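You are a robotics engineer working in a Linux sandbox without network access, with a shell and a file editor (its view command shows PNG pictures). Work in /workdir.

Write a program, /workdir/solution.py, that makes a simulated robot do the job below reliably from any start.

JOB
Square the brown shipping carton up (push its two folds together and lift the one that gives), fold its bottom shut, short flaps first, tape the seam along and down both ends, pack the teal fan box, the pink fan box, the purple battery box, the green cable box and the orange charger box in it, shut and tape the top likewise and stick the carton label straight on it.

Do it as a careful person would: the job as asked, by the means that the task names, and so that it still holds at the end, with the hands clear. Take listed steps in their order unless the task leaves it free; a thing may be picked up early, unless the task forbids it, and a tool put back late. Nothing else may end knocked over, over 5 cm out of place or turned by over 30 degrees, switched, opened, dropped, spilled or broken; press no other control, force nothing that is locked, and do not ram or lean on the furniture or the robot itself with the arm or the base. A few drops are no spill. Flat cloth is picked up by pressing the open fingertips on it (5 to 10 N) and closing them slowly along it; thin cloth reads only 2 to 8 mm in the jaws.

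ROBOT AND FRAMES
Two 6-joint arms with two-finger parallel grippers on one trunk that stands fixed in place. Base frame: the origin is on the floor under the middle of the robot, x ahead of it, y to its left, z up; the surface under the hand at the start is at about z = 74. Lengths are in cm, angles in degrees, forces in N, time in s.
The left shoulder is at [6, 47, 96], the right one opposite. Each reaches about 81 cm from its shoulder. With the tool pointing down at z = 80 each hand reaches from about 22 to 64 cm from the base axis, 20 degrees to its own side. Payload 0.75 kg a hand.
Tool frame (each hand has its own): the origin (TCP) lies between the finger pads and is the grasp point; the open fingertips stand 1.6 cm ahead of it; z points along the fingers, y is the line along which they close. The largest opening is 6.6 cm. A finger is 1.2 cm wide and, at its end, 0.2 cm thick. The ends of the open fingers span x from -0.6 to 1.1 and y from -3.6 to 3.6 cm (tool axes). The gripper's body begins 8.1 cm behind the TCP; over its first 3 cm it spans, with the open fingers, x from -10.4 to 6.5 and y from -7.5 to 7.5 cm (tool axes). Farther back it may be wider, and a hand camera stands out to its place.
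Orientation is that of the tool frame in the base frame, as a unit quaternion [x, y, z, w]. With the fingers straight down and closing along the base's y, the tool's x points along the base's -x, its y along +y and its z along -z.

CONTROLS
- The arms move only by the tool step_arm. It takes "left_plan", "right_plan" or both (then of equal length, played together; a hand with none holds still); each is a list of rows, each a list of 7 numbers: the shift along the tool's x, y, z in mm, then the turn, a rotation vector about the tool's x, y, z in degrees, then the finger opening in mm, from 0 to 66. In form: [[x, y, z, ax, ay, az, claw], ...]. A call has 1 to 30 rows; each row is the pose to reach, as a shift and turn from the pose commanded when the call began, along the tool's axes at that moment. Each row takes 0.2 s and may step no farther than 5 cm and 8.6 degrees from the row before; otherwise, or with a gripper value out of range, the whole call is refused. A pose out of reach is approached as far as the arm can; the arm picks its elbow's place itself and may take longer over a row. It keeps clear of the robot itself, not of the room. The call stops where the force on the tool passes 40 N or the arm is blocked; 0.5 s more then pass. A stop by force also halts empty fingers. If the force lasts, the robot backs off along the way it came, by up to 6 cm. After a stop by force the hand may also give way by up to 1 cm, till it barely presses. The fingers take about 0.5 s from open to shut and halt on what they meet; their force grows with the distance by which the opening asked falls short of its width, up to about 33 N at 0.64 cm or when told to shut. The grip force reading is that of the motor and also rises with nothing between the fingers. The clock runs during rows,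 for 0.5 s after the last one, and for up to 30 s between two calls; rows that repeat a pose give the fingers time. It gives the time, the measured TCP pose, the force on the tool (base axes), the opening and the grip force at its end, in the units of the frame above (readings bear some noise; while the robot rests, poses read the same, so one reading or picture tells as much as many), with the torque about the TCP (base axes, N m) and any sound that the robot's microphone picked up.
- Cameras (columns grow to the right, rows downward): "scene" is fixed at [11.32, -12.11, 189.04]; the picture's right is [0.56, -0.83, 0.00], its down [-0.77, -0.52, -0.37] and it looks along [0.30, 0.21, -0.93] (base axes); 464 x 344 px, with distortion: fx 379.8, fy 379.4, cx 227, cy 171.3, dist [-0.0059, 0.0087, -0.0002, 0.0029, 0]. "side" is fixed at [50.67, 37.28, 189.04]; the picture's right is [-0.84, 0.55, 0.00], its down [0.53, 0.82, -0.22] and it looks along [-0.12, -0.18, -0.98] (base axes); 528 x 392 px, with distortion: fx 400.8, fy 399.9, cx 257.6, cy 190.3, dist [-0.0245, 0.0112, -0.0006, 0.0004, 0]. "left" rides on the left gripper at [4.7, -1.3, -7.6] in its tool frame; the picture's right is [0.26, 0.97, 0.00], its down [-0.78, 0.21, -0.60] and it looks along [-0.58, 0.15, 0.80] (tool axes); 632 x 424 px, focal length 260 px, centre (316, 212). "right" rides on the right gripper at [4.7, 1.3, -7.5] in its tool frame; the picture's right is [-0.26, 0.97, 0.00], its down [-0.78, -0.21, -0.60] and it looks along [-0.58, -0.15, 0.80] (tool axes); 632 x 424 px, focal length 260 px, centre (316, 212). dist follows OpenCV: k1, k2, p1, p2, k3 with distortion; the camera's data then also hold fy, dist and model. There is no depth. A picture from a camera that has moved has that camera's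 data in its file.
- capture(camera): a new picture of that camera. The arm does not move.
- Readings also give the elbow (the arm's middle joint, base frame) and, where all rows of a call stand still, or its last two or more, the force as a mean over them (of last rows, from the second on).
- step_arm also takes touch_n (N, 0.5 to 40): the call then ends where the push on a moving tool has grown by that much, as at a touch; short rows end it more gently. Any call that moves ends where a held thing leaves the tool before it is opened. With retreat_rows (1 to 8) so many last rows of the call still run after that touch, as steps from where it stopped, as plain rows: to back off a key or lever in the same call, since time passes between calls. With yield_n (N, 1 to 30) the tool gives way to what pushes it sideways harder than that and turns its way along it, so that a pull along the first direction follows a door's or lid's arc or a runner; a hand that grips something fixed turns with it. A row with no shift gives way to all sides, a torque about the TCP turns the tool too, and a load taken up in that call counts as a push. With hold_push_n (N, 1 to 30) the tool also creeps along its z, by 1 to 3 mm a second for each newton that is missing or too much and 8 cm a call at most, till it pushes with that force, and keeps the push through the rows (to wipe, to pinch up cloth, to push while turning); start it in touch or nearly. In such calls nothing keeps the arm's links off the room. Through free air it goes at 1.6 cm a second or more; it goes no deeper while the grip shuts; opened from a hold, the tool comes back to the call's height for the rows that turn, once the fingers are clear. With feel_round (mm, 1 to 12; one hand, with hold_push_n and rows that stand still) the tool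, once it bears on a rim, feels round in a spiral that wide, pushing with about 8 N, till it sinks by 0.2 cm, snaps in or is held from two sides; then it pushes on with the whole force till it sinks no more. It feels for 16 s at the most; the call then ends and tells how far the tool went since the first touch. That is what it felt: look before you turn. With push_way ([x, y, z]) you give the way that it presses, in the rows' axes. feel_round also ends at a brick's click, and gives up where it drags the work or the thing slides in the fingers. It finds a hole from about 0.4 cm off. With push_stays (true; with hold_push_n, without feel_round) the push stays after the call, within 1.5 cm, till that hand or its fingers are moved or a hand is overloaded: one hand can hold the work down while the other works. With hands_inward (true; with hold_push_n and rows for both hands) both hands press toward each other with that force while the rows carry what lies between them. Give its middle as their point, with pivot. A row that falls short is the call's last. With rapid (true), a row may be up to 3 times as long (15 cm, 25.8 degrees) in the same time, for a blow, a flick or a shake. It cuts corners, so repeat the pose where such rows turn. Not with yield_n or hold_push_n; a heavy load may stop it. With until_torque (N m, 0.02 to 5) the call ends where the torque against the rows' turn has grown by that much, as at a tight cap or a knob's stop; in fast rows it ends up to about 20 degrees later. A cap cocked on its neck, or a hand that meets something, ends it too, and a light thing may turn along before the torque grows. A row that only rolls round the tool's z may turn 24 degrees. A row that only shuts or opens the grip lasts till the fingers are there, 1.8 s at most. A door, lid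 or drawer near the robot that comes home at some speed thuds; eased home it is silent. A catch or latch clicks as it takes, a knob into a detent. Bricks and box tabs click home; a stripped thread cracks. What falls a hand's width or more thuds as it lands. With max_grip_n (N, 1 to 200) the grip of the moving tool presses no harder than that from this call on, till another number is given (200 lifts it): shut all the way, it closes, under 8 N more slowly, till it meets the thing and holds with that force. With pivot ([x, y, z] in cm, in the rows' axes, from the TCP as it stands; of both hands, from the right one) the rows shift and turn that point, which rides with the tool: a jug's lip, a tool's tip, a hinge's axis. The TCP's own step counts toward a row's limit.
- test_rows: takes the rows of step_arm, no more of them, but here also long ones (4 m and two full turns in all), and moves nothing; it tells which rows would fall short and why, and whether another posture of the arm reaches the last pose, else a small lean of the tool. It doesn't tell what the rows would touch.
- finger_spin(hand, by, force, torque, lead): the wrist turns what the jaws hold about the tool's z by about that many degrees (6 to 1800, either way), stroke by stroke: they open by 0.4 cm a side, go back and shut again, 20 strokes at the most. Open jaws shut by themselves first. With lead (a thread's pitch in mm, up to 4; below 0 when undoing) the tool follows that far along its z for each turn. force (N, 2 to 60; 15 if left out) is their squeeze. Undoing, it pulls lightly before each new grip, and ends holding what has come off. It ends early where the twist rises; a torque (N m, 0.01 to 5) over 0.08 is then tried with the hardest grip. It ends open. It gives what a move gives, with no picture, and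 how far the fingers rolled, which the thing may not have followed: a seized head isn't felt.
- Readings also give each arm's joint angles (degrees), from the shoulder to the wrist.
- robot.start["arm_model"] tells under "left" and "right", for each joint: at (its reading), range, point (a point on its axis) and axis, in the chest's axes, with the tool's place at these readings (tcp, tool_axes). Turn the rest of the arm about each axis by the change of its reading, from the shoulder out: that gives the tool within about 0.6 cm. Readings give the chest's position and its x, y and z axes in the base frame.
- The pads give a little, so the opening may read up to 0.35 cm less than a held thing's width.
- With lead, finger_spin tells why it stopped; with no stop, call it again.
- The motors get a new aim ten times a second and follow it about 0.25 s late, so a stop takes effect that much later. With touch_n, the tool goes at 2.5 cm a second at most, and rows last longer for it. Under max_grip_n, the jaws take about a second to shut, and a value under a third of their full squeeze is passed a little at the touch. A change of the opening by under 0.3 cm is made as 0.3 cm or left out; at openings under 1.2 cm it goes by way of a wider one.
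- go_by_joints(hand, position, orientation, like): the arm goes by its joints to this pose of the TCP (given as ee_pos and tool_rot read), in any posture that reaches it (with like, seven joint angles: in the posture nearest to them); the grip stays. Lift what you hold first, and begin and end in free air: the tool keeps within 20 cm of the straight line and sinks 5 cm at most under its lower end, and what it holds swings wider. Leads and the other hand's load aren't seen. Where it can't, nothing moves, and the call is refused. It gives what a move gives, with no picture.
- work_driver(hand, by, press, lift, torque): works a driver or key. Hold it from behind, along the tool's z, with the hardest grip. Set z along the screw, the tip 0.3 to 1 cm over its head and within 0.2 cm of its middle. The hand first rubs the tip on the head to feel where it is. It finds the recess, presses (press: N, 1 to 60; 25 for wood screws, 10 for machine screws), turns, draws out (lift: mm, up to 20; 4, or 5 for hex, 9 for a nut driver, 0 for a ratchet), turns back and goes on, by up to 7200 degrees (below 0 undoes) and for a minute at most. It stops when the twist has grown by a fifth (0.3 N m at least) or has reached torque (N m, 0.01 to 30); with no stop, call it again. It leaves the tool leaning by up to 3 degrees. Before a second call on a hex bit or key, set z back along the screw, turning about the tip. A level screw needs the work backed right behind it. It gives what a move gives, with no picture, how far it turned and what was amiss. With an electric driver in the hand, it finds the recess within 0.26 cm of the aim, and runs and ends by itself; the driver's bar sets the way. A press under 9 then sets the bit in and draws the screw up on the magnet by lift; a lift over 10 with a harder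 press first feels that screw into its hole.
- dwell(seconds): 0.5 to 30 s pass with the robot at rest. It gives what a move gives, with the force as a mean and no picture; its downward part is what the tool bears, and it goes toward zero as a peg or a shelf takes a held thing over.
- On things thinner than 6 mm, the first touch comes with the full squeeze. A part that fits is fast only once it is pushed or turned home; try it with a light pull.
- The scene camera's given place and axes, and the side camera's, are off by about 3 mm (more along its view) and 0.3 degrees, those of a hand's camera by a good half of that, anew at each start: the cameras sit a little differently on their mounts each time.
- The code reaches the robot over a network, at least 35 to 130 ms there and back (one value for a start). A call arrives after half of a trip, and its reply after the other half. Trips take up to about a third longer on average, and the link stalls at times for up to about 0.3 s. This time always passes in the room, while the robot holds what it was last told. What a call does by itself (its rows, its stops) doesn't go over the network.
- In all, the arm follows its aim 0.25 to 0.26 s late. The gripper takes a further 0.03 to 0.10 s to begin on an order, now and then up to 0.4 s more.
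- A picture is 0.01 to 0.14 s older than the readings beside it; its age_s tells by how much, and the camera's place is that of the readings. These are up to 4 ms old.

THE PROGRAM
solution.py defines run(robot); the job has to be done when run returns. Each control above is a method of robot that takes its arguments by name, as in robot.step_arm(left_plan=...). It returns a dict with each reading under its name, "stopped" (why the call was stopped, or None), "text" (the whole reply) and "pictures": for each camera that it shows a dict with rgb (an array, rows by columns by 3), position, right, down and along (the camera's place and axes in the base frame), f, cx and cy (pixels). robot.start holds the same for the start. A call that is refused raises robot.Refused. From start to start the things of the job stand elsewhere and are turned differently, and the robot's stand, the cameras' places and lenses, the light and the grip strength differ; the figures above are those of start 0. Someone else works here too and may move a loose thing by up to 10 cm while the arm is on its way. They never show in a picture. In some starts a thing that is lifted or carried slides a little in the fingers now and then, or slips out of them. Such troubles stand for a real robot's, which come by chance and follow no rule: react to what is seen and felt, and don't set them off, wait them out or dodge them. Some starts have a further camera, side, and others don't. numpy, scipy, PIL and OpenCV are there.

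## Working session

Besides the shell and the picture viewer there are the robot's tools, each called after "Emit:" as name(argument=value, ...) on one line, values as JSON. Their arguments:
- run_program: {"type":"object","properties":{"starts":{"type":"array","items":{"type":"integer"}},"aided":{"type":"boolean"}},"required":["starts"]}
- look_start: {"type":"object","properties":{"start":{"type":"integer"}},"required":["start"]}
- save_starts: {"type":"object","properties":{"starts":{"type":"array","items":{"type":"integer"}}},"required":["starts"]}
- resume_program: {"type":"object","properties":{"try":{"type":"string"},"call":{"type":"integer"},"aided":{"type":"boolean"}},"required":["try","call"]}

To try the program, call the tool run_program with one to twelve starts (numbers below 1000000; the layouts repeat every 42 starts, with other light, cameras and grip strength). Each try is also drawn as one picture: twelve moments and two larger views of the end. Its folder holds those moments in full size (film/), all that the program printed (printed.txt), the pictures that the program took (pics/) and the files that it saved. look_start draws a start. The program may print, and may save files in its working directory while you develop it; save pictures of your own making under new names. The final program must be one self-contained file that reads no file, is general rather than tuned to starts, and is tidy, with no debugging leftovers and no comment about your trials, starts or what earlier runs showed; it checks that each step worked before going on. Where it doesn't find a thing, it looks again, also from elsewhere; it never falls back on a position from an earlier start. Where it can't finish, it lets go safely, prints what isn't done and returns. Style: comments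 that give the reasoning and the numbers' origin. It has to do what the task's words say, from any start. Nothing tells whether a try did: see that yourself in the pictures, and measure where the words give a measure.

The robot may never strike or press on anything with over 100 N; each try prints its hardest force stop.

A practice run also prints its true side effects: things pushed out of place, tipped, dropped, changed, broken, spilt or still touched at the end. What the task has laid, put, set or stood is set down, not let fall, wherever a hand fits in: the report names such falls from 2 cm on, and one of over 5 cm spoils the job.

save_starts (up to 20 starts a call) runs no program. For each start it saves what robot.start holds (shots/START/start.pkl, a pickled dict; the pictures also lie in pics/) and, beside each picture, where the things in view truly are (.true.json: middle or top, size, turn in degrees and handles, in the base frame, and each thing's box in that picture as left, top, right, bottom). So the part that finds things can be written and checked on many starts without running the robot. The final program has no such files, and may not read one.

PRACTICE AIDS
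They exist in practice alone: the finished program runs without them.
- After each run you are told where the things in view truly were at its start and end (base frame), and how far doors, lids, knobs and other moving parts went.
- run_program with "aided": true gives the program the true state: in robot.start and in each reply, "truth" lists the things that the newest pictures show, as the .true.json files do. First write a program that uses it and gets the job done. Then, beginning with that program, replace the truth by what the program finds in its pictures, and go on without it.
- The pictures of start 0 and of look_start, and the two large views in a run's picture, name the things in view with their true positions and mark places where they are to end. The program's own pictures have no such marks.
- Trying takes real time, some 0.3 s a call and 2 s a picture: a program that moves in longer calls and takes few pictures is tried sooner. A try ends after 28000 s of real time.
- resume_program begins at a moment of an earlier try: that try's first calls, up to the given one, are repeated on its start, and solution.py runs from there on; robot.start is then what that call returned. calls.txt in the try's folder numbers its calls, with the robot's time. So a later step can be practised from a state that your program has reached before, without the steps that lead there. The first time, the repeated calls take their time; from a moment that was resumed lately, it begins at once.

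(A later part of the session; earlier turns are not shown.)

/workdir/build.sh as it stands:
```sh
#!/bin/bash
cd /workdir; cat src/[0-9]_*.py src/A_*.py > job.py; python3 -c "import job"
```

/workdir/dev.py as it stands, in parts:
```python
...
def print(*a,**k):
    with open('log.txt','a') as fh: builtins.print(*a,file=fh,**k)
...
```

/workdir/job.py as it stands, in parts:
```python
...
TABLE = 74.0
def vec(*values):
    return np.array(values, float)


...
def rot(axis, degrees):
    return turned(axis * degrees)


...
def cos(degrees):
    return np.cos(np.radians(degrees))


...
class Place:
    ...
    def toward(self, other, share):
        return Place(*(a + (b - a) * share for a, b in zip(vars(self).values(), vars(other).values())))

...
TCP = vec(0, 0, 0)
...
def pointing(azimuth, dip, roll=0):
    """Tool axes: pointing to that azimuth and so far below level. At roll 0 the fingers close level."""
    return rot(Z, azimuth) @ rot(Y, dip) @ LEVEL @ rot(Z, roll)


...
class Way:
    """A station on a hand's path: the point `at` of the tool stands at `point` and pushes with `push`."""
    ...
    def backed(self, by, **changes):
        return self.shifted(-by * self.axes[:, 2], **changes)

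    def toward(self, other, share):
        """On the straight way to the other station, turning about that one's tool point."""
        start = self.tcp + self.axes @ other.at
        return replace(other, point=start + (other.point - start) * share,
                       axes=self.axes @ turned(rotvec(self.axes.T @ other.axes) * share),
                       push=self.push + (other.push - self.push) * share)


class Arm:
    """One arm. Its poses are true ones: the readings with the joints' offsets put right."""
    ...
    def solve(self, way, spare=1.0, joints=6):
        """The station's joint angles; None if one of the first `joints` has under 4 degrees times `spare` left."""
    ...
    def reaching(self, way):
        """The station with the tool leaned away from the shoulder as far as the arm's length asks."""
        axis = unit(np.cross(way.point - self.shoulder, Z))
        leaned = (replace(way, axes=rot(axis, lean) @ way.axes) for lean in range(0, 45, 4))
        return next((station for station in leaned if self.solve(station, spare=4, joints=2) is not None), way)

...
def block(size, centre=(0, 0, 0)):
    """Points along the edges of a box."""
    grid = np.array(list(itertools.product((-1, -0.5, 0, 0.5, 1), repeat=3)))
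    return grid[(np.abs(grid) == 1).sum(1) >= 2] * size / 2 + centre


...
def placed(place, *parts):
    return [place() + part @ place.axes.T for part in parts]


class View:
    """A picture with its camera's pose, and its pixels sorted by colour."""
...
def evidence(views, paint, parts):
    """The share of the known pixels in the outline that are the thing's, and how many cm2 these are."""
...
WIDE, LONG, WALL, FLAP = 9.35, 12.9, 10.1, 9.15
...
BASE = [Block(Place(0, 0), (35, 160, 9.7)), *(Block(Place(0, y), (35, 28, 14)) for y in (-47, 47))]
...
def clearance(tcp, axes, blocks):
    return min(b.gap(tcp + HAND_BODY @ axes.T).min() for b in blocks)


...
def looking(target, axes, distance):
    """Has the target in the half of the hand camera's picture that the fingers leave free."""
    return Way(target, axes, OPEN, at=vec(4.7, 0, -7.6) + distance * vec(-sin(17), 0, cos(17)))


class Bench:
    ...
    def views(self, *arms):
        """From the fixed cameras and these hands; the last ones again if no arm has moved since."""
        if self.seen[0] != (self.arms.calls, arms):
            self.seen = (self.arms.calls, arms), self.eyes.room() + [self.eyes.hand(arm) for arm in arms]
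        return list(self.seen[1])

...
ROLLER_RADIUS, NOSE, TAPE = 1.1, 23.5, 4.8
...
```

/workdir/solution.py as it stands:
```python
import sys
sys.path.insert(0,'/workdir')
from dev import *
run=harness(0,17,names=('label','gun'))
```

```bash
cd /workdir; cat dev.py | head -120; ls runs | tail -30; cat go.sh
```

```text
"""development harness: logging, checkpoints, peeks"""
import sys,pickle,glob,os,time,traceback,inspect
sys.path.insert(0,'/workdir')
import job
from job import *
from PIL import Image,ImageDraw
np.set_printoptions(precision=1,suppress=True,linewidth=200)
import builtins
def print(*a,**k):
    with open('log.txt','a') as fh: builtins.print(*a,file=fh,**k)
job.print=print
class Proxy:
    def __init__(s,robot,n=0): s._r=robot; s.n=n; s.start=robot.start; s.last=robot.start; s.truth=robot.start.get('truth',[]); s.Refused=robot.Refused; s.clock=0; s.pics=[]
    def __getattr__(s,k):
        if k.startswith('_'): raise AttributeError(k)
        fn=getattr(s._r,k)
        def call(**kw):
            r=fn(**kw); s.n+=1; s.kw=kw; s.truth=r.get('truth',s.truth); s.clock=r.get('clock',s.clock)
            if k!='capture':
                s.last=r
                odd={a[:40]:str(b)[:60] for a,b in r.items() if any(w in a for w in('reach','stopped in','heard','left the','slid'))}
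                if odd: print('   !',s.n,odd,*([[(f(r[h+'_ee_pos']),f(r[h+'_ft_force'],0)) for h in ('left','right')]] if set(odd)!={'heard'} else []))
            return r
        return call
    def __getstate__(s): return {'n':s.n}
def f(v,n=1): return ' '.join(f'{x:.{n}f}' for x in v)
def state(truth,names=()):
    out=[]
    for t in truth:
        n=t['name'].replace('brown shipping carton','').strip()
        if 'now' in t:
            if abs(t['now'])>0.5 and not ('wall' in n and abs(t['now']-90)<3) and not ('bottom' in n and abs(t['now']-90)<1): out.append(''.join(w[0] for w in n.split())+f"{t['now']:.0f}")
        elif n=='': out.append(f"C[{f(t['centre'])}]{t['yaw']:.0f}/{t['tilt']}")
        elif 'gun' in n and 'gun' in names and 'handles' in t:
            c=np.array(t['centre']); d=c-np.array(t['handles'][0]); h=rot(Z,t['yaw'])@X
            phi=-np.degrees(np.arctan2(d[2],d@h))+10.95; cs,sn=cos(phi),sin(phi)
            out.append(f"gun[{f(c)}]{t['yaw']:.0f}/{t.get('tilt')} roller[{f(c+14.1*(h*cs-Z*sn)-5*(h*sn+Z*cs))}]{phi:.0f}")
        elif any(w in n for w in names): out.append(f"{n.split()[0]}[{f(t.get('centre',t.get('top')))}]{t['yaw']:.0f}/{t.get('tilt')}")
    return ' '.join(sorted(out))
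def harness(first=0,last=99,ckpt=None,peek=(),log=(),cams=None,names=(),custom=None,pre=None,size=30,every=lambda w:True,follow=False,skip=(),retry=True):
    def run(robot):
        P=Proxy(robot)
        if ckpt:
            J=pickle.load(open(glob.glob(f'/workdir/runs/{ckpt}*/ck{first}.pkl')[0],'rb')); P.n=J.arms.robot.n
            J.arms.robot=J.eyes.robot=P
            off=max(np.linalg.norm(a.reading[0]-robot.start[a.name+'_ee_pos']) for a in J.both)
            print('resumed, hands off by',round(off,2),state(P.truth))
            for a in J.both: a.way=Way(**vars(a.way)); a.adrift=False
            J.taping=None
            J.arms.take(robot.start); J.wall=getattr(J,'wall',65)
            if off>0.4 and not any(a.way.push.any() for a in J.both): J.arms.zero(*J.both)
        else: J=Job(P)
        cur=[first]; shots=[]; move=Arms.move; grip=Arms.grip
        def note(arms,where):
            with open('all.txt','a') as fh: builtins.print(f'#{P.n} {where}',*[f"{a.name[0].upper()} p[{f(a.here(a.way.at).point)}] e[{f(a.here(a.way.at).point-a.way.point)}] P[{f(a.way.push,0)}] F[{f(a.force,0)}] o{a.opening:.2f} s[{f(a.sag)}]" for a in arms],file=fh)
            if cur[0] not in log and cur[0] not in peek or not every(where): return
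            if cur[0] in peek:
                for c in cams or J.eyes.fixed:
                    v=View(P.capture(camera=c)['pictures'][c],1)
                    if c in J.eyes.fixed and J.carton:
                        px,d=v.project((list(arms)[-1].here().point if follow else J.carton(0,0,12))[None]); r=size*v.focal[0]/d[0]; u,w=px[0]
                        im=Image.fromarray(v.rgb).crop((u-r,w-r*.8,u+r,w+r*.8)).resize((300,240),Image.BICUBIC)
                    else: im=Image.fromarray(v.rgb).resize((300,240))
                    ImageDraw.Draw(im).text((2,2),f'{P.n} {where}',fill=(255,255,0)); shots.append(im)
            print(f'#{P.n} {where}',*[f"{a.name[0].upper()} {'p['+f(a.here(a.way.at).point)+'] ' if a.load else ''}e[{f(a.here(a.way.at).point-a.way.point)}] F[{f(a.force,0)}] o{a.opening:.1f}" for a in arms],'|',state(P.truth,names))
        def caller():
            fr=inspect.stack()[2]; return f'{fr.function}:{fr.lineno}'
        def moved(self,paths,*a,**k):
            w=caller()
            try: move(self,paths,*a,**k)
            finally:
                if not w.startswith(('withdraw','settle')): note(list(paths),w)
        def gripped(self,claw,*arms,**k): w=caller(); grip(self,claw,*arms,**k); note(arms,w)
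        Arms.move=moved; Arms.grip=gripped; J.move=J.arms.move
        hand,room=Eyes.hand,Eyes.room; views=[]
        def keep(v): views.append((cur[0],P.n,{k:x for k,x in vars(v).items() if k not in('masks','sums','hsv')},P.truth))
        def hand2(self,arm): v=hand(self,arm); keep(v); return v
        def room2(self): V=room(self); [keep(v) for v in V]; return V
        Eyes.hand,Eyes.room=hand2,room2
        def failed(e):
            W=Image.new('RGB',(1264,848))
            for j,c in enumerate(robot.start['pictures']): W.paste(Image.fromarray(P.capture(camera=c)['pictures'][c]['rgb']).resize((632,424)),(j%2*632,j//2*424))
            W.save(f'fail{P.n}.png')
            print('FAILED in',cur[0],'call',P.n,repr(e)[:90],state(P.truth,names),[f'{t.name}:{t.lineno}' for t in traceback.extract_tb(e.__traceback__)[1:] if t.name not in('moved','gripped')])
        try:
            if pre: pre(J)
            if custom: custom(J,P)
            for i,(name,step) in enumerate(J.steps()):
                if i<first or i>last or custom or i in skip: continue
                cur[0]=i; t=time.process_time()
                def watched():
                    try: step()
                    except (Trouble,robot.Refused) as e: failed(e); raise
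                if not (J.attempt(name,watched) if retry else watched() or 1): print('GAVE UP'); break
                c=J.carton; print(f'== {i} {name}: call {P.n} t={P.clock:.0f} cpu={time.process_time()-t:.0f} carton {c.x:.1f} {c.y:.1f} {c.yaw:.0f} |',state(P.truth,names))
                mv=J.move; J.move=None; pickle.dump(J,open(f'ck{i+1}.pkl','wb')); J.move=mv
        except Exception as e:
            failed(e)
        finally:
            Arms.move,Arms.grip,Eyes.hand,Eyes.room=move,grip,hand,room
            pickle.dump(views,open('views.pkl','wb'))
            for k in range(0,len(shots),24):
                S=shots[k:k+24]; W=Image.new('RGB',(300*min(6,len(S)),240*-(-len(S)//6)))
                for j,im in enumerate(S): W.paste(im,(j%6*300,j//6*240))
                W.save(f'peek{k//24}.png')
    return run
def load_views(run):
    out=[]
    for step,n,d,T in pickle.load(open(glob.glob(f'/workdir/runs/{run}*/views.pkl')[0],'rb')):
        v=View.__new__(View); v.__dict__.update(d,sums={},step=step,n=n,truth=T); out.append(v)
    return out
def quick_top(J):
    J.find_carton(OPEN_CARTON,*J.both); J.dip=3; J.choose_spot(38.5,5.4); J.stand_up(5.4,90); J.find_carton(OPEN_CARTON,*J.both)
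    J.shut(10.4); J.first_strip(10.4)
145_start4
146_start30
147_start4
148_start4
149_start4
150_start4
151_start4
152_start4
153_start4
154_start13
154_start30
154_start32
155_start0
155_start17
155_start21
155_start28
155_start29
155_start3
156_start1
156_start10
156_start11
156_start12
156_start14
156_start15
156_start2
156_start5
156_start6
156_start7
156_start8
156_start9
#!/bin/bash
# go.sh "harness args"
cd /workdir; ./build.sh && printf "import sys\nsys.path.insert(0,'/workdir')\nfrom dev import *\nrun=harness($1)\n" > solution.py
```

```bash
cd /workdir; cat src/1_arms.py
```

```text
"""Squares, tapes, packs, shuts and labels the shipping carton.

Lengths are in cm, angles in degrees, forces in N, all in the base frame unless said otherwise.
"""
import itertools
from dataclasses import dataclass, field, replace
from functools import cached_property

import cv2
import numpy as np
from scipy.optimize import minimize
from scipy.spatial.transform import Rotation


class Trouble(Exception):
    """A step that cannot be finished."""


# ---------------------------------------------------------------------------------------------
# Geometry
# ---------------------------------------------------------------------------------------------

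X, Y, Z = np.eye(3)
TABLE = 74.0


def vec(*values):
    return np.array(values, float)


def unit(v):
    return v / np.linalg.norm(v)


def turned(rotvec):
    """The rotation matrix of a rotation vector in degrees."""
    return cv2.Rodrigues(np.radians(np.asarray(rotvec, float)))[0]


def rot(axis, degrees):
    return turned(axis * degrees)


def rotvec(matrix):
    return Rotation.from_matrix(matrix).as_rotvec(degrees=True)


def sin(degrees):
    return np.sin(np.radians(degrees))


def cos(degrees):
    return np.cos(np.radians(degrees))


def wrap(degrees, period=360):
    return (degrees + period / 2) % period - period / 2


def heading(v):
    return np.degrees(np.arctan2(v[1], v[0]))


@dataclass(frozen=True)
class Place:
    """A level frame on the table. Called with (x, y, height) it gives that point in the base frame."""
    x: float
    y: float
    yaw: float = 0.0

    @property
    def axes(self):
        return rot(Z, self.yaw)

    def __call__(self, x=0.0, y=0.0, z=0.0):
        return vec(self.x, self.y, TABLE) + self.axes @ vec(x, y, z)

    def local(self, points):
        return (points - self()) @ self.axes

    def moved(self, x=0.0, y=0.0, yaw=0.0):
        return Place(*self(x, y)[:2], self.yaw + yaw)

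    def toward(self, other, share):
        return Place(*(a + (b - a) * share for a, b in zip(vars(self).values(), vars(other).values())))

    def distance(self, other):
        return np.hypot(self.x - other.x, self.y - other.y)


# ---------------------------------------------------------------------------------------------
# The arms
# ---------------------------------------------------------------------------------------------

# Links and joint ranges as robot.start["arm_model"] gives them. Its third joint never moves.
UPPER_ARM, UPPER_ARM_LEAN, FOREARM, HAND = 30.594, 11.31, 30.0, 20.0
JOINT_RANGE = np.array([[-175, 175], [-104, 70], [2, 178], [-175, 175], [-105, 126], [-175, 175]])
LEVEL = np.column_stack([-Z, Y, X])  # the tool pointing ahead, its small camera underneath

# The joints are springs with friction: N m per radian, from how far they give under a known push,
# and the degrees by which each stays behind its aim.
STIFFNESS = vec(77, 265, 260, 44, 96, 10)
FRICTION_LAG = vec(0.17, 0.55, 0.27, 0.12, 0.2, 0.22)

TCP = vec(0, 0, 0)
TIP = vec(0, 0, 1.7)  # the fingertips, in the tool's axes
OPEN = 6.6


def pointing(azimuth, dip, roll=0):
    """Tool axes: pointing to that azimuth and so far below level. At roll 0 the fingers close level."""
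    return rot(Z, azimuth) @ rot(Y, dip) @ LEVEL @ rot(Z, roll)


DOWN = pointing(0, 90)


@dataclass(frozen=True)
class Way:
    """A station on a hand's path: the point `at` of the tool stands at `point` and pushes with `push`."""
    point: np.ndarray
    axes: np.ndarray
    claw: float = None
    push: np.ndarray = field(default_factory=lambda: np.zeros(3))
    at: np.ndarray = field(default_factory=TIP.copy)
    cocked: bool = False  # the wrist bent upward; it starts bent downward

    @property
    def tcp(self):
        return self.point - self.axes @ self.at

    def shifted(self, by, **changes):
        return replace(self, point=self.point + by, **changes)

    def backed(self, by, **changes):
        return self.shifted(-by * self.axes[:, 2], **changes)

    def toward(self, other, share):
        """On the straight way to the other station, turning about that one's tool point."""
        start = self.tcp + self.axes @ other.at
        return replace(other, point=start + (other.point - start) * share,
                       axes=self.axes @ turned(rotvec(self.axes.T @ other.axes) * share),
                       push=self.push + (other.push - self.push) * share)


class Arm:
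    """One arm. Its poses are true ones: the readings with the joints' offsets put right."""

    def __init__(self, name):
        self.name = name
        self.side = 1 if name == "left" else -1  # the sign of y on this arm's side
        self.shoulder = vec(6, 47 * self.side, 96)
        self.offset = np.zeros(6)  # true minus read joint angles
        self.mount = np.zeros(6)   # shift and turn of the camera on the hand
        self.sag = np.zeros(6)     # where the joints come to rest in free air, less their aim
        self.sense = np.zeros(6)   # the way each joint last turned
        self.adrift = False        # whether its commanded pose is only roughly known
        self.load = None           # weight and centre (tool axes) of a heavy thing in the hand

    def read(self, reply):
        self.angles = np.delete(reply[self.name + "_joint angles"], 2)
        self.reading = (vec(*reply[self.name + "_ee_pos"]),
                        Rotation.from_quat(reply[self.name + "_tool_rot"]).as_matrix())
        self.opening = reply[self.name + "_opening"]
        self.force = vec(*reply[self.name + "_ft_force"])

    def restart(self, claw):
        """Goes on from where the arm stands, as the robot does after a stop."""
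        self.sent = self.reading
        self.command = self.angles.astype(float)
        self.aim = self.wanted = self.angles + self.offset
        self.sense = np.zeros(6)
        self.way = replace(self.here(), claw=claw)

    def here(self, at=TIP):
        tcp, axes = self.forward(self.angles + self.offset)
        return Way(tcp + axes @ at, axes, at=at, cocked=self.angles[4] + self.offset[4] < 0)

    def chain(self, q):
        """Each joint's axis and a point on it, and the tool's axes."""
        m = -self.side
        base = rot(Z, m * q[0])
        elbow = self.shoulder + base @ rot(Y, q[1] + UPPER_ARM_LEAN) @ Z * UPPER_ARM
        fore = base @ rot(Y, q[1] + q[2] - 90)
        wrist = elbow + fore @ X * FOREARM
        rolled = fore @ rot(X, m * q[3])
        tool = rolled @ rot(Y, q[4]) @ rot(X, m * q[5]) @ LEVEL
        axes = np.array([m * Z, base @ Y, base @ Y, m * fore @ X, rolled @ Y, m * tool @ Z])
        return axes, np.array([self.shoulder, self.shoulder, elbow, wrist, wrist, wrist]), tool

    def forward(self, q):
        _, points, tool = self.chain(q)
        return points[-1] + tool @ Z * HAND, tool

    def solve(self, way, spare=1.0, joints=6):
        """The station's joint angles; None if one of the first `joints` has under 4 degrees times `spare` left."""
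        m = -self.side
        wrist = way.tcp - way.axes @ Z * HAND - self.shoulder
        out, span = np.hypot(*wrist[:2]), np.linalg.norm(wrist)
        if not 8 < span < UPPER_ARM + FOREARM - 0.2 * spare:
            return None
        rise = np.degrees(np.arctan2(wrist[2], out)
                          + np.arccos((UPPER_ARM ** 2 + span ** 2 - FOREARM ** 2) / (2 * UPPER_ARM * span)))
        slope = np.degrees(np.arctan2(wrist[2] - UPPER_ARM * sin(rise), out - UPPER_ARM * cos(rise)))
        w = (rot(Z, heading(wrist)) @ rot(Y, -slope)).T @ way.axes @ LEVEL.T
        shoulder = 90 - rise - UPPER_ARM_LEAN
        q = vec(m * heading(wrist), shoulder, 90 - shoulder - slope, m * heading((-w[2, 0], w[1, 0])),
                np.degrees(np.arccos(np.clip(w[0, 0], -1, 1))), m * heading((w[0, 2], w[0, 1])))
        if way.cocked:
            q[3:] = wrap(q[3] + 180), -q[4], wrap(q[5] + 180)
        inside = (q > JOINT_RANGE[:, 0] + 4 * spare) & (q < JOINT_RANGE[:, 1] - 4 * spare)
        return q if inside[:joints].all() else None

    def joints(self, way):
        q = self.solve(way)
        if q is None:
            raise Trouble(f"the {self.name} hand does not reach {np.round(way.point)}")
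        return q

    def reaching(self, way):
        """The station with the tool leaned away from the shoulder as far as the arm's length asks."""
        axis = unit(np.cross(way.point - self.shoulder, Z))
        leaned = (replace(way, axes=rot(axis, lean) @ way.axes) for lean in range(0, 45, 4))
        return next((station for station in leaned if self.solve(station, spare=4, joints=2) is not None), way)

    def stiff_wristed(self, way):
        """The station with the wrist's joints left as they are, for when they cannot hold the tool's bearing."""
        q = self.solve(way, joints=3)
        return way if q is None else Way(*self.forward(np.r_[q[:3], self.aim[3:]]), way.claw, at=TCP, cocked=way.cocked)

    def give(self, q, way):
        """The degrees by which the joints must be aimed beyond q for the push and the load."""
        axes, points, tool = self.chain(q)
        tcp = points[-1] + tool @ Z * HAND

        def bend(force, at):
            return np.degrees((np.cross(tcp + tool @ at - points, force) * axes).sum(1) / 100 / STIFFNESS)

        # The robot takes an arm that stays 6.5 cm or 7.5 degrees behind its aim for blocked; friction adds to both.
        pushing = bend(way.push, way.at)
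        pushing /= max(np.linalg.norm(self.forward(q + pushing)[0] - tcp) / 5.6, abs(pushing[0]) / 6.2, 1)
        return pushing + (bend(self.load[0] * Z, self.load[1]) if self.load else 0)

    def asked(self, way):
        """About the angles that are asked for at this station; by these the robot keeps clear of itself."""
        return self.joints(way) - self.offset - self.sag

    def command_for(self, q, way):
        """The joint angles to ask for, so that the joints truly get to q."""
        wanted = q + self.give(q, way) - self.sag
        change = wanted - self.wanted
        self.sense = np.where(np.abs(change) > 0.02, np.sign(change), self.sense)
        self.aim, self.way, self.wanted = q, way, wanted
        return wanted + FRICTION_LAG * self.sense - self.offset


class Arms:
    """Moves both arms along stations, in rows that step_arm takes."""

    ROW_SHIFT, ROW_TURN, ROWS = 4.8, 8.3, 30  # a little under the limits of step_arm

    def __init__(self, robot):
        self.robot = robot
        self.left, self.right = self.both = Arm("left"), Arm("right")
        self.heard, self.calls = [], 0
        self.take(robot.start)
        for arm in self.both:
            arm.restart(min(arm.opening, OPEN))

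    def take(self, reply):
        self.calls += 1
        # A row that falls short shifts all later ones, so it counts as a stop.
        self.stopped = reply["stopped"] or next((key for key in reply if "out of reach" in key), None)
        self.heard += [str(value) for key, value in reply.items() if "heard" in key]
        for arm in self.both:
            arm.read(reply)
            if reply["stopped"]:  # it sets the commanded poses of both hands to the measured ones
                arm.sent, arm.command = arm.reading, arm.angles

    def go_by_joints(self, arm, pose, angles):
        self.take(self.robot.go_by_joints(
            hand=arm.name, position=pose[0].tolist(), orientation=Rotation.from_matrix(pose[1]).as_quat().tolist(),
            like=np.insert(angles, 2, 0).tolist()))
        arm.restart(arm.way.claw)
        if not self.stopped:
            arm.sent, arm.command = pose, angles

    def zero(self, *arms):
        """Rows count from a commanded pose that no reading shows; go_by_joints sets it outright."""
        for arm in arms:
            try:
                self.go_by_joints(arm, arm.reading, arm.angles)
                arm.adrift = False
            except self.robot.Refused:  # too near the robot itself; it is done before a later move
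                arm.restart(arm.way.claw)
                arm.adrift = True

    def move(self, paths, step=3.0, turn=7.0, hold=0, swing=False, touching=False, **options):
        """Takes each arm of `paths` through its stations, at `step` cm and `turn` degrees a row.

        With `swing`, or where the straight way runs into a limit, the joints turn evenly instead. Unless
        a hand pushes or is `touching`, what it falls short at the end is made good in the moves that follow.
        """
        paths = {arm: path if isinstance(path, list) else [path] for arm, path in paths.items()}
        commands = {arm: [] for arm in paths}
        self.zero(*(arm for arm in paths if arm.adrift and swing))
        for arm, path in paths.items():
            if path[0].cocked != arm.way.cocked:  # rows do not take the wrist through its straight position
                angles = arm.asked(path[0])
                self.go_by_joints(arm, arm.forward(angles), angles)
        goals = {arm: [arm.joints(way) for way in path] for arm, path in paths.items()}
        for leg in range(max(map(len, paths.values()))):
            ends, count = {}, 1
            for arm, path in paths.items():
                end, q = path[min(leg, len(path) - 1)], goals[arm][min(leg, len(path) - 1)]
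                ends[arm] = replace(end, claw=arm.way.claw) if end.claw is None else end, q
                count = max(count, np.linalg.norm(end.point - arm.way.toward(end, 0).point) / step,
                            np.linalg.norm(rotvec(arm.way.axes.T @ end.axes)) / turn,
                            np.linalg.norm(end.push - arm.way.push) / 4, np.abs(q - arm.aim).max() / 14)
            shares = np.linspace(0, 1, int(np.ceil(count - 1e-6)) + 1)[1:]
            for arm, (end, q_end) in ends.items():
                ways = [arm.way.toward(end, share) for share in shares]
                angles = [None if swing else arm.solve(way) for way in ways]
                if any(q is None for q in angles):
                    if not swing and np.abs(q_end - arm.aim).max() > 120:
                        raise Trouble(f"the {arm.name} hand would have to spin round to reach {np.round(end.point)}")
                    angles = arm.aim + np.outer(shares, q_end - arm.aim)
                commands[arm] += [(arm.command_for(q, way), way.claw) for q, way in zip(angles, ways)]
        self.play({arm: rows + rows[-1:] * hold for arm, rows in commands.items()}, **options)
        for arm in paths:
            if not (self.stopped or touching or arm.way.push.any()):
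                arm.sag += 0.8 * np.clip(arm.angles + arm.offset - arm.aim, -1.5, 1.5)
        if self.stopped and "as much as was asked" not in self.stopped:
            why = self.stopped
            if "out of reach" in why:
                self.zero(*paths)
            raise Trouble(f"the arm was stopped: {why}")

    def touch(self, arm, way, force, step):
        """Goes toward the station until the hand meets something, and tells how far above it that is.

        The joints' friction alone may stop it, so only a second stop at the same height counts.
        """
        height = np.inf
        for _ in range(5):
            self.move({arm: way}, step=step, touching=True, touch_n=force)
            before, height = height, (arm.here(way.at).point - way.point)[2]
            if not self.stopped or before - height < 0.15:
                break
        self.push_again()
        return height

    def push_again(self):
        """A stop of one hand takes the other's push off as well."""
        for arm in self.both:
            if arm.way.push.any():
                self.move({arm: arm.way})

    def play(self, commands, **options):
        """Sends rows of joint angles and openings, split where a row would be too long."""
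        rows = {arm: [] for arm in commands}
        for row in zip(*commands.values()):
            for count in itertools.count(1):
                parts = {arm: [arm.forward(arm.command + (q - arm.command) * k / count)
                               for k in range(1, count + 1)] for arm, (q, _) in zip(commands, row)}
                if count > 30 or all(self.short([(rows[arm] or [arm.sent])[-1]] + poses)
                                     for arm, poses in parts.items()):
                    break
            for arm, (q, claw) in zip(commands, row):
                rows[arm] += [(*pose, claw) for pose in parts[arm]]
                arm.command = q
        for first in range(0, len(rows[arm]), self.ROWS):
            plans = {}
            for arm in commands:
                origin, axes = arm.sent
                chunk = rows[arm][first:first + self.ROWS]
                plans[arm.name + "_plan"] = [
                    np.r_[(p - origin) @ axes * 10, rotvec(axes.T @ r), claw * 10].tolist() for p, r, claw in chunk]
                arm.sent = chunk[-1][:2]
            self.take(self.robot.step_arm(**plans, **options))
            if self.stopped:
                for arm in commands:
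                    arm.restart(arm.way.claw)
                return

    def short(self, poses):
        return all(np.linalg.norm(b[0] - a[0]) < self.ROW_SHIFT
                   and np.linalg.norm(rotvec(a[1].T @ b[1])) < self.ROW_TURN for a, b in zip(poses, poses[1:]))

    def settle(self, *arms, within=0.25):
        """Repeats the last station until the hands truly stand there."""
        for _ in range(3):
            if all(np.linalg.norm(arm.here(arm.way.at).point - arm.way.point) < within for arm in arms):
                return
            self.move({arm: arm.way for arm in arms})

    def wait(self, seconds):
        self.take(self.robot.dwell(seconds=seconds))

    def grip(self, claw, *arms, **options):
        """Opens or shuts the fingers; such a row lasts until they are there."""
        for arm in arms:
            arm.way = replace(arm.way, claw=claw)
        self.take(self.robot.step_arm(**{arm.name + "_plan": [[0] * 6 + [claw * 10]] for arm in arms}, **options))
```

```bash
cd /workdir; cat > t_or.py <<'E'
import dev,glob,pickle,os
from dev import *
import builtins
P=builtins.print
for r in sorted(glob.glob('runs/156_*')):
    name=os.path.basename(r)
    V=pickle.load(open(r+'/views.pkl','rb'))
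    out=[]
    for step in (11,12):
        if not os.path.exists(f'{r}/ck{step+1}.pkl'): continue
        J=pickle.load(open(f'{r}/ck{step+1}.pkl','rb'))
        c=[d for s,n,d,T in V if s==step]
        v=View.__new__(View); v.__dict__.update(c[-1],sums={})
        gap=placed(J.carton,block(vec(4,2*LONG-2,0),(0,0,4.2)))
        out.append([round(evidence([v],((k,),("none",)),gap)[1]) for k in ('white','orange','brown','dark')])
    P(name,out)
E
python3 t_or.py
```

```text
156_start1 []
156_start10 []
156_start11 [[2, 0, 110, 2], [38, 1, 72, 4]]
156_start12 [[2, 0, 111, 1], [25, 6, 88, 1]]
156_start14 [[3, 1, 111, 2], [37, 2, 75, 3]]
156_start15 [[3, 1, 108, 1], [29, 7, 83, 1]]
156_start2 [[3, 0, 110, 1], [38, 1, 75, 3]]
156_start5 [[3, 0, 112, 0], [40, 2, 71, 2]]
156_start6 [[2, 0, 106, 5], [37, 1, 70, 6]]
156_start7 [[4, 0, 110, 0], [37, 1, 77, 1]]
156_start8 [[4, 0, 109, 2], [45, 2, 66, 2]]
156_start9 [[3, 0, 109, 2], [36, 1, 74, 3]]
```

```bash
cd /workdir; grep -n -v "^approach\|^aim\|^corner\|^grip\|^inside" runs/156_start8/log.txt | cut -c1-230 | awk '/== 13/{p=1} p' | head -40; cat lg3.sh; cat dry.py | head -60
```

```text
74:== 13 folding the top shut: call 392 t=623 cpu=1 carton 38.1 4.0 1 | C[29.2 4.5 79.2]92/90 btf90 carton[49.5 -39.0 81.5]-90/0 ftf90 ltf90 rtf90
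75:taped 0.0 [ 0  0  0 -1  0  0 -1  0  0 -1  0  0  0  0  0  3  2  3  0  0  0  1 19 34]
79:   ! 413 {'heard': 'rip, rip'}
80:   ! 414 {'heard': 'rip, rip'}
82:   ! 417 {'heard': 'rip'}
83:   ! 418 {'heard': 'snap, rip'}
84:   ! 420 {'heard': 'snap'}
85:strip ['rip, rip', 'rip, rip', 'rip', 'snap, rip', 'snap']
86:   ! 422 {'stopped in row 1 (right hand)': 'the held thing left the tool; the commanded pose is now the '} [('39.6 13.2 86.8', '-1 -0 2'), ('38.9 -22.9 108.8', '-1 -1 -2')]
87:While putting the tape gun back, the arm was stopped: stopped in row 1 (right hand): the held thing left the tool; the commanded pose is now the measured one.
88:back None
89:tumbled [ 53.8  -5.6  77.4 -98.   -0.  180. ] (-0.5, 0, 0, 65)
90:   ! 440 {'stopped in row 5 (right hand)': 'the force on the tool changed by as much as was asked; the c'} [('39.5 13.3 86.7', '0 0 3'), ('54.0 -5.9 80.0', '5 4 2')]
91:   ! 441 {'stopped in row 2 (right hand)': 'the force on the tool changed by as much as was asked; the c'} [('39.5 13.3 86.8', '-1 1 1'), ('54.1 -5.8 80.0', '8 6 2')]
92:   ! 444 {'stopped in row 7 (right hand)': 'the held thing left the tool; the commanded pose is now the '} [('39.5 13.3 86.8', '0 -1 3'), ('53.5 -6.0 88.7', '4 4 2')]
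93:While putting the tape gun back, the arm was stopped: stopped in row 7 (right hand): the held thing left the tool; the commanded pose is now the measured one.
94:back None
95:While putting the tape gun back, the tape gun is nowhere to be seen.
96:back None
97:While putting the tape gun back, the tape gun is nowhere to be seen.
98:back None
99:While putting the tape gun back, the tape gun is nowhere to be seen.
100:back None
101:While putting the tape gun back, the tape gun is nowhere to be seen.
102:back None
103:While putting the tape gun back, the tape gun is nowhere to be seen.
104:back None
105:While putting the tape gun back, the tape gun is nowhere to be seen.
106:FAILED in 14 call 539 Trouble('the tape gun cannot be put back') C[29.3 4.4 79.2]92/90 btf90 carton[49.5 -39.0 81.5]-90/0 ftf90 gun[52.1 -10.6 76.7]-84/176 roller[53.5 -23.9 70.0]7 ltf90 rtf90 ['<lambda>:2100', 'tape_right_end
107:While taping the top to one end, the tape gun cannot be put back.
108:back None
109:While putting the tape gun back, the tape gun is nowhere to be seen.
110:back None
111:tumbled [ 52.3  -1.8  77.4 -81.4   1.7 183.7] (-0.5, -20, -30, 65)
112:While putting the tape gun back, the right hand does not reach [ 53.  -5. 108.].
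113:back None
114:While putting the tape gun back, the tape gun is nowhere to be seen.
115:back None
116:tumbled [ 52.2  -1.9  77.5 -81.    2.1 183.8] (-0.5, -20, -30, 65)
117:While putting the tape gun back, the right hand does not reach [ 53.  -5. 108.].
#!/bin/bash
# short log: only what is out of the ordinary
for d in /workdir/runs/$1*; do echo "--- $d $(grep '^== ' $d/log.txt | tail -1 | cut -c1-50)"; grep -v "'heard': '[rips, na]*'}\|as much as was asked\|^approach\|^apart\|^level\|^tube\|^headstand\|^creased\|^corner\|^grip\|^==\|^strip\|^roomiest\|^taped\|^side\|^aim\|^back (array\|^label\|^inside\|^stuck\|^retry the arm was stopped" $d/log.txt | sed 's/np.float64//g; s/the force on the tool passed its limit at/F/g; s/\(the readings are from[^)]*\)?//; s/; the commanded pose is now the[ a-z]*//; s/stopped in row/row/g; s/the held thing left the tool/SLIP/g' | cut -c1-${W:-200}; echo "taped: $(grep '^taped' $d/log.txt | awk '{printf "%.0f ", $2}') aims: $(grep -c '^aim' $d/log.txt) $(grep '^stuck' $d/log.txt | tail -1 | sed 's/np.float64//g; s/array//' | cut -c1-50)"; done
"""kinematic dry run over the layouts: python dry.py [starts]  - perfect arms and eyes; tells reach trouble and near misses"""
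import sys,pickle,inspect,traceback
sys.path.insert(0,'/workdir')
import job
from job import *
np.set_printoptions(precision=1,suppress=True,linewidth=200)
L=pickle.load(open('/workdir/tmp/layouts.pkl','rb'))
job.print=lambda *a,**k:None
FING=lambda c:np.array([(x,s*(c/2+y),z) for s in(-1,1) for x,y,z in((-.6,0,1.6),(1.1,.3,1.6),(-.8,.8,-2),(1.2,.8,-2),(-1,1.6,-6),(1.4,1.6,-6))])
AIM={}
_cf=Arm.command_for
def cf(self,q,way):
    c=_cf(self,q,way); AIM[c.tobytes()]=q; return c
Arm.command_for=cf
def site():
    fr=[f for f in inspect.stack(0)[2:9] if f.function not in('check','dry','mapstar','worker','move','play','go','roll','touch','settle','<dictcomp>','<listcomp>')]
    return '<'.join(f'{f.function}:{f.lineno}' for f in fr[:2 if fr[0].function in('withdraw','approach','lift') else 1])
def dry(s,noise=0):
    d=L[s]; rng=np.random.default_rng(s+noise); warn={}
    P=lambda p:Place(float(p.x),float(p.y),float(p.yaw))
    def jit(p,a=1,b=4): return Place(p.x+rng.uniform(-a,a),p.y+rng.uniform(-a,a),p.yaw+rng.uniform(-b,b)) if noise else p
    class A(Arms):
        def __init__(self):
            self.left,self.right=self.both=Arm('left'),Arm('right'); self.heard=type('H',(list,),{'clear':lambda s:None})(['rip']); self.stopped=None
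            for a in self.both:
                self.robot=type('R',(),{'Refused':KeyError}); a.angles=Eyes.CALIBRATION_POSTURES[-1].copy(); a.reading=a.forward(a.angles); a.opening=6.6; a.force=0; a.restart(6.6)
        def go_by_joints(self,arm,pose,angles): arm.angles=angles; arm.restart(arm.way.claw)
        def play(self,commands,**o):
            w=site()
            for row in zip(*commands.values()):
                for arm,(q,c) in zip(commands,row):
                    jump=np.abs(q-arm.command).max(); arm.command=q
                    if jump>25: note(w,arm,'jump',-jump)
                    arm.angles=AIM.get(q.tobytes(),q); arm.opening=c
                    if abs(q[4])<12: note(w,arm,'straightwrist',abs(q[4]))
                check(w,commands)
            for arm in commands: arm.angles=arm.aim.copy()
        def wait(self,s): pass
        def grip(self,claw,*arms,**o):
            w=site()
            for a in arms:
                a.way=replace(a.way,claw=claw); a.opening=claw or (0.23 if 'stand_up' in w else 2.2 if 'gun' in w else SIZES[J.col][1]-.1 if 'pick' in w else 0)
        def touch(self,arm,way,force,step):
            up=1 if 'prise' in site() else 0.6 if 'gun' in site() else 0
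            self.move({arm:way.shifted(up*Z)},step=step); return up
    def note(w,arm,what,g):
        k=(w,arm.name[0],what); warn[k]=min(warn.get(k,99),g)
    def check(w,moving):
        body={}
        for a in J.both:
            tcp,R=a.forward(a.angles); pts=a.chain(a.angles)[1]
            body[a]=np.vstack([tcp+HAND_BODY@R.T,tcp+FING(a.opening)@R.T]),np.linspace(pts[1],pts[3],8)
        for a in moving:
            b,fore=body[a]; hand=b[:len(HAND_BODY)]
            G={'base':min(k.gap(b).min() for k in BASE)+.3,'wall':J.wall-b[:,1].max()-.5,'table':hand[:,2].min()-TABLE,
               'leaf':np.max([.87*(d['leaf']+.55*(b[:,2]-TABLE)-b[:,0]),np.abs(b[:,1]-3)-19,b[:,2]-TABLE-28],axis=0).min()}
            if not('gun' in w or a.load): G['gun']=min(k.gap(b).min() for k in gun_blocks(J.gun))
            elif 'gun' in w: G['gun']=min(k.gap(hand).min() for k in gun_blocks(J.gun)) if not a.load and a.way.claw>0 else 9
            G['feeder']=feeder_block(J.label).gap(hand if 'label' in w else b).min()
            for c,p in J.boxes.items():
```

```bash
cd /workdir; cat > t_f.py <<'E'
from job import *
r=Arm('right')
def test(middle,yaw,pitch,roll,ahead):
    level, flip = rot(Z, yaw), 180 * (cos(roll - 45) < 0)
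    def station(along, skew, lean, dip):
        return Way(middle + level @ rot(Y, pitch) @ X * along, level @ rot(X, lean) @ pointing(flip + skew, dip), 5.6, at=TCP)
    def lifting(way, skew):
        hanging = Way(vec(*(middle + level @ X * ahead)[:2], TABLE + NOSE + 10), level @ rot(Y, -22) @ pointing(flip + skew, 90), way.claw, at=TCP)
        return [r.reaching(way.toward(hanging, share)) for share in (0.25, 0.5, 0.75, 1)]
    ok=0;why=np.zeros(8,int)
    for g in itertools.product((-0.5, 3, 5), (-20, 0, 20, 180), range(-30, 31, 15), (65, 90, 115)):
        way=station(*g)
        A=[r.solve(s, spare=2) for s in (way, way.backed(3), way.backed(6), *lifting(way, g[1]))]
        bad=[q is None for q in A]
        if any(bad): why[:7]+=bad
        elif np.abs(np.diff(A, axis=0)).max() > 60: why[7]+=1
        else: ok+=1
    return ok,why
for ahead in (3,8,14):
    print(ahead,test(vec(52.3,-1.8,77.4),-81.4,1.7,183.7,ahead),test(vec(53.8,-5.6,77.4),-98,0,180,ahead))
for x,y,az,dip in ((56,-6,80,70),(56,-4,70,70),(23,-4,90,70),(24,-6,70,75)):
  for arm in (r,Arm('left')):
    s=arm.side
    w=looking(vec(x,-y*s,TABLE),pointing(-az*s,dip),42); q=arm.solve(w)
    print(x,y,np.round(w.tcp,1),q if q is None else np.round(q),round(clearance(w.tcp,w.axes,BASE),1))
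E
python3 t_f.py
```

```text
3 (0, array([139, 129, 128,  16,   4,   1, 180,   0])) (53, array([125, 121, 117,   9,   0,   0,   0,   2]))
8 (40, array([139, 129, 128,  10,   0,   0,   0,   1])) (53, array([125, 121, 117,   6,   0,   0,   0,   2]))
14 (40, array([139, 129, 128,   6,   0,   0,   0,   1])) (53, array([125, 121, 117,   2,   0,   0,   0,   2]))
56 -6 [ 52.8 -24.  102. ] [ 20.  26.  63.  18.  81. -62.] 34.8
56 -6 [ 52.8  24.  102. ] [ 20.  26.  63.  18.  81. -62.] 34.8
56 -4 [ 49.8 -21.2 102. ] [ 25.  20.  73.  15.  73. -47.] 33.1
56 -4 [ 49.8  21.2 102. ] [ 25.  20.  73.  15.  73. -47.] 33.1
23 -4 [ 23.  -22.3 102. ] [ 46. -20. 121.  15.  66. -48.] 19.1
23 -4 [ 23.   22.3 102. ] [ 46. -20. 121.  15.  66. -48.] 19.1
24 -6 [ 18.6 -20.8 103.5] [ 63. -22. 119.   2.  69.  -7.] 21.3
24 -6 [ 18.6  20.8 103.5] [ 63. -22. 119.   2.  69.  -7.] 21.3
```

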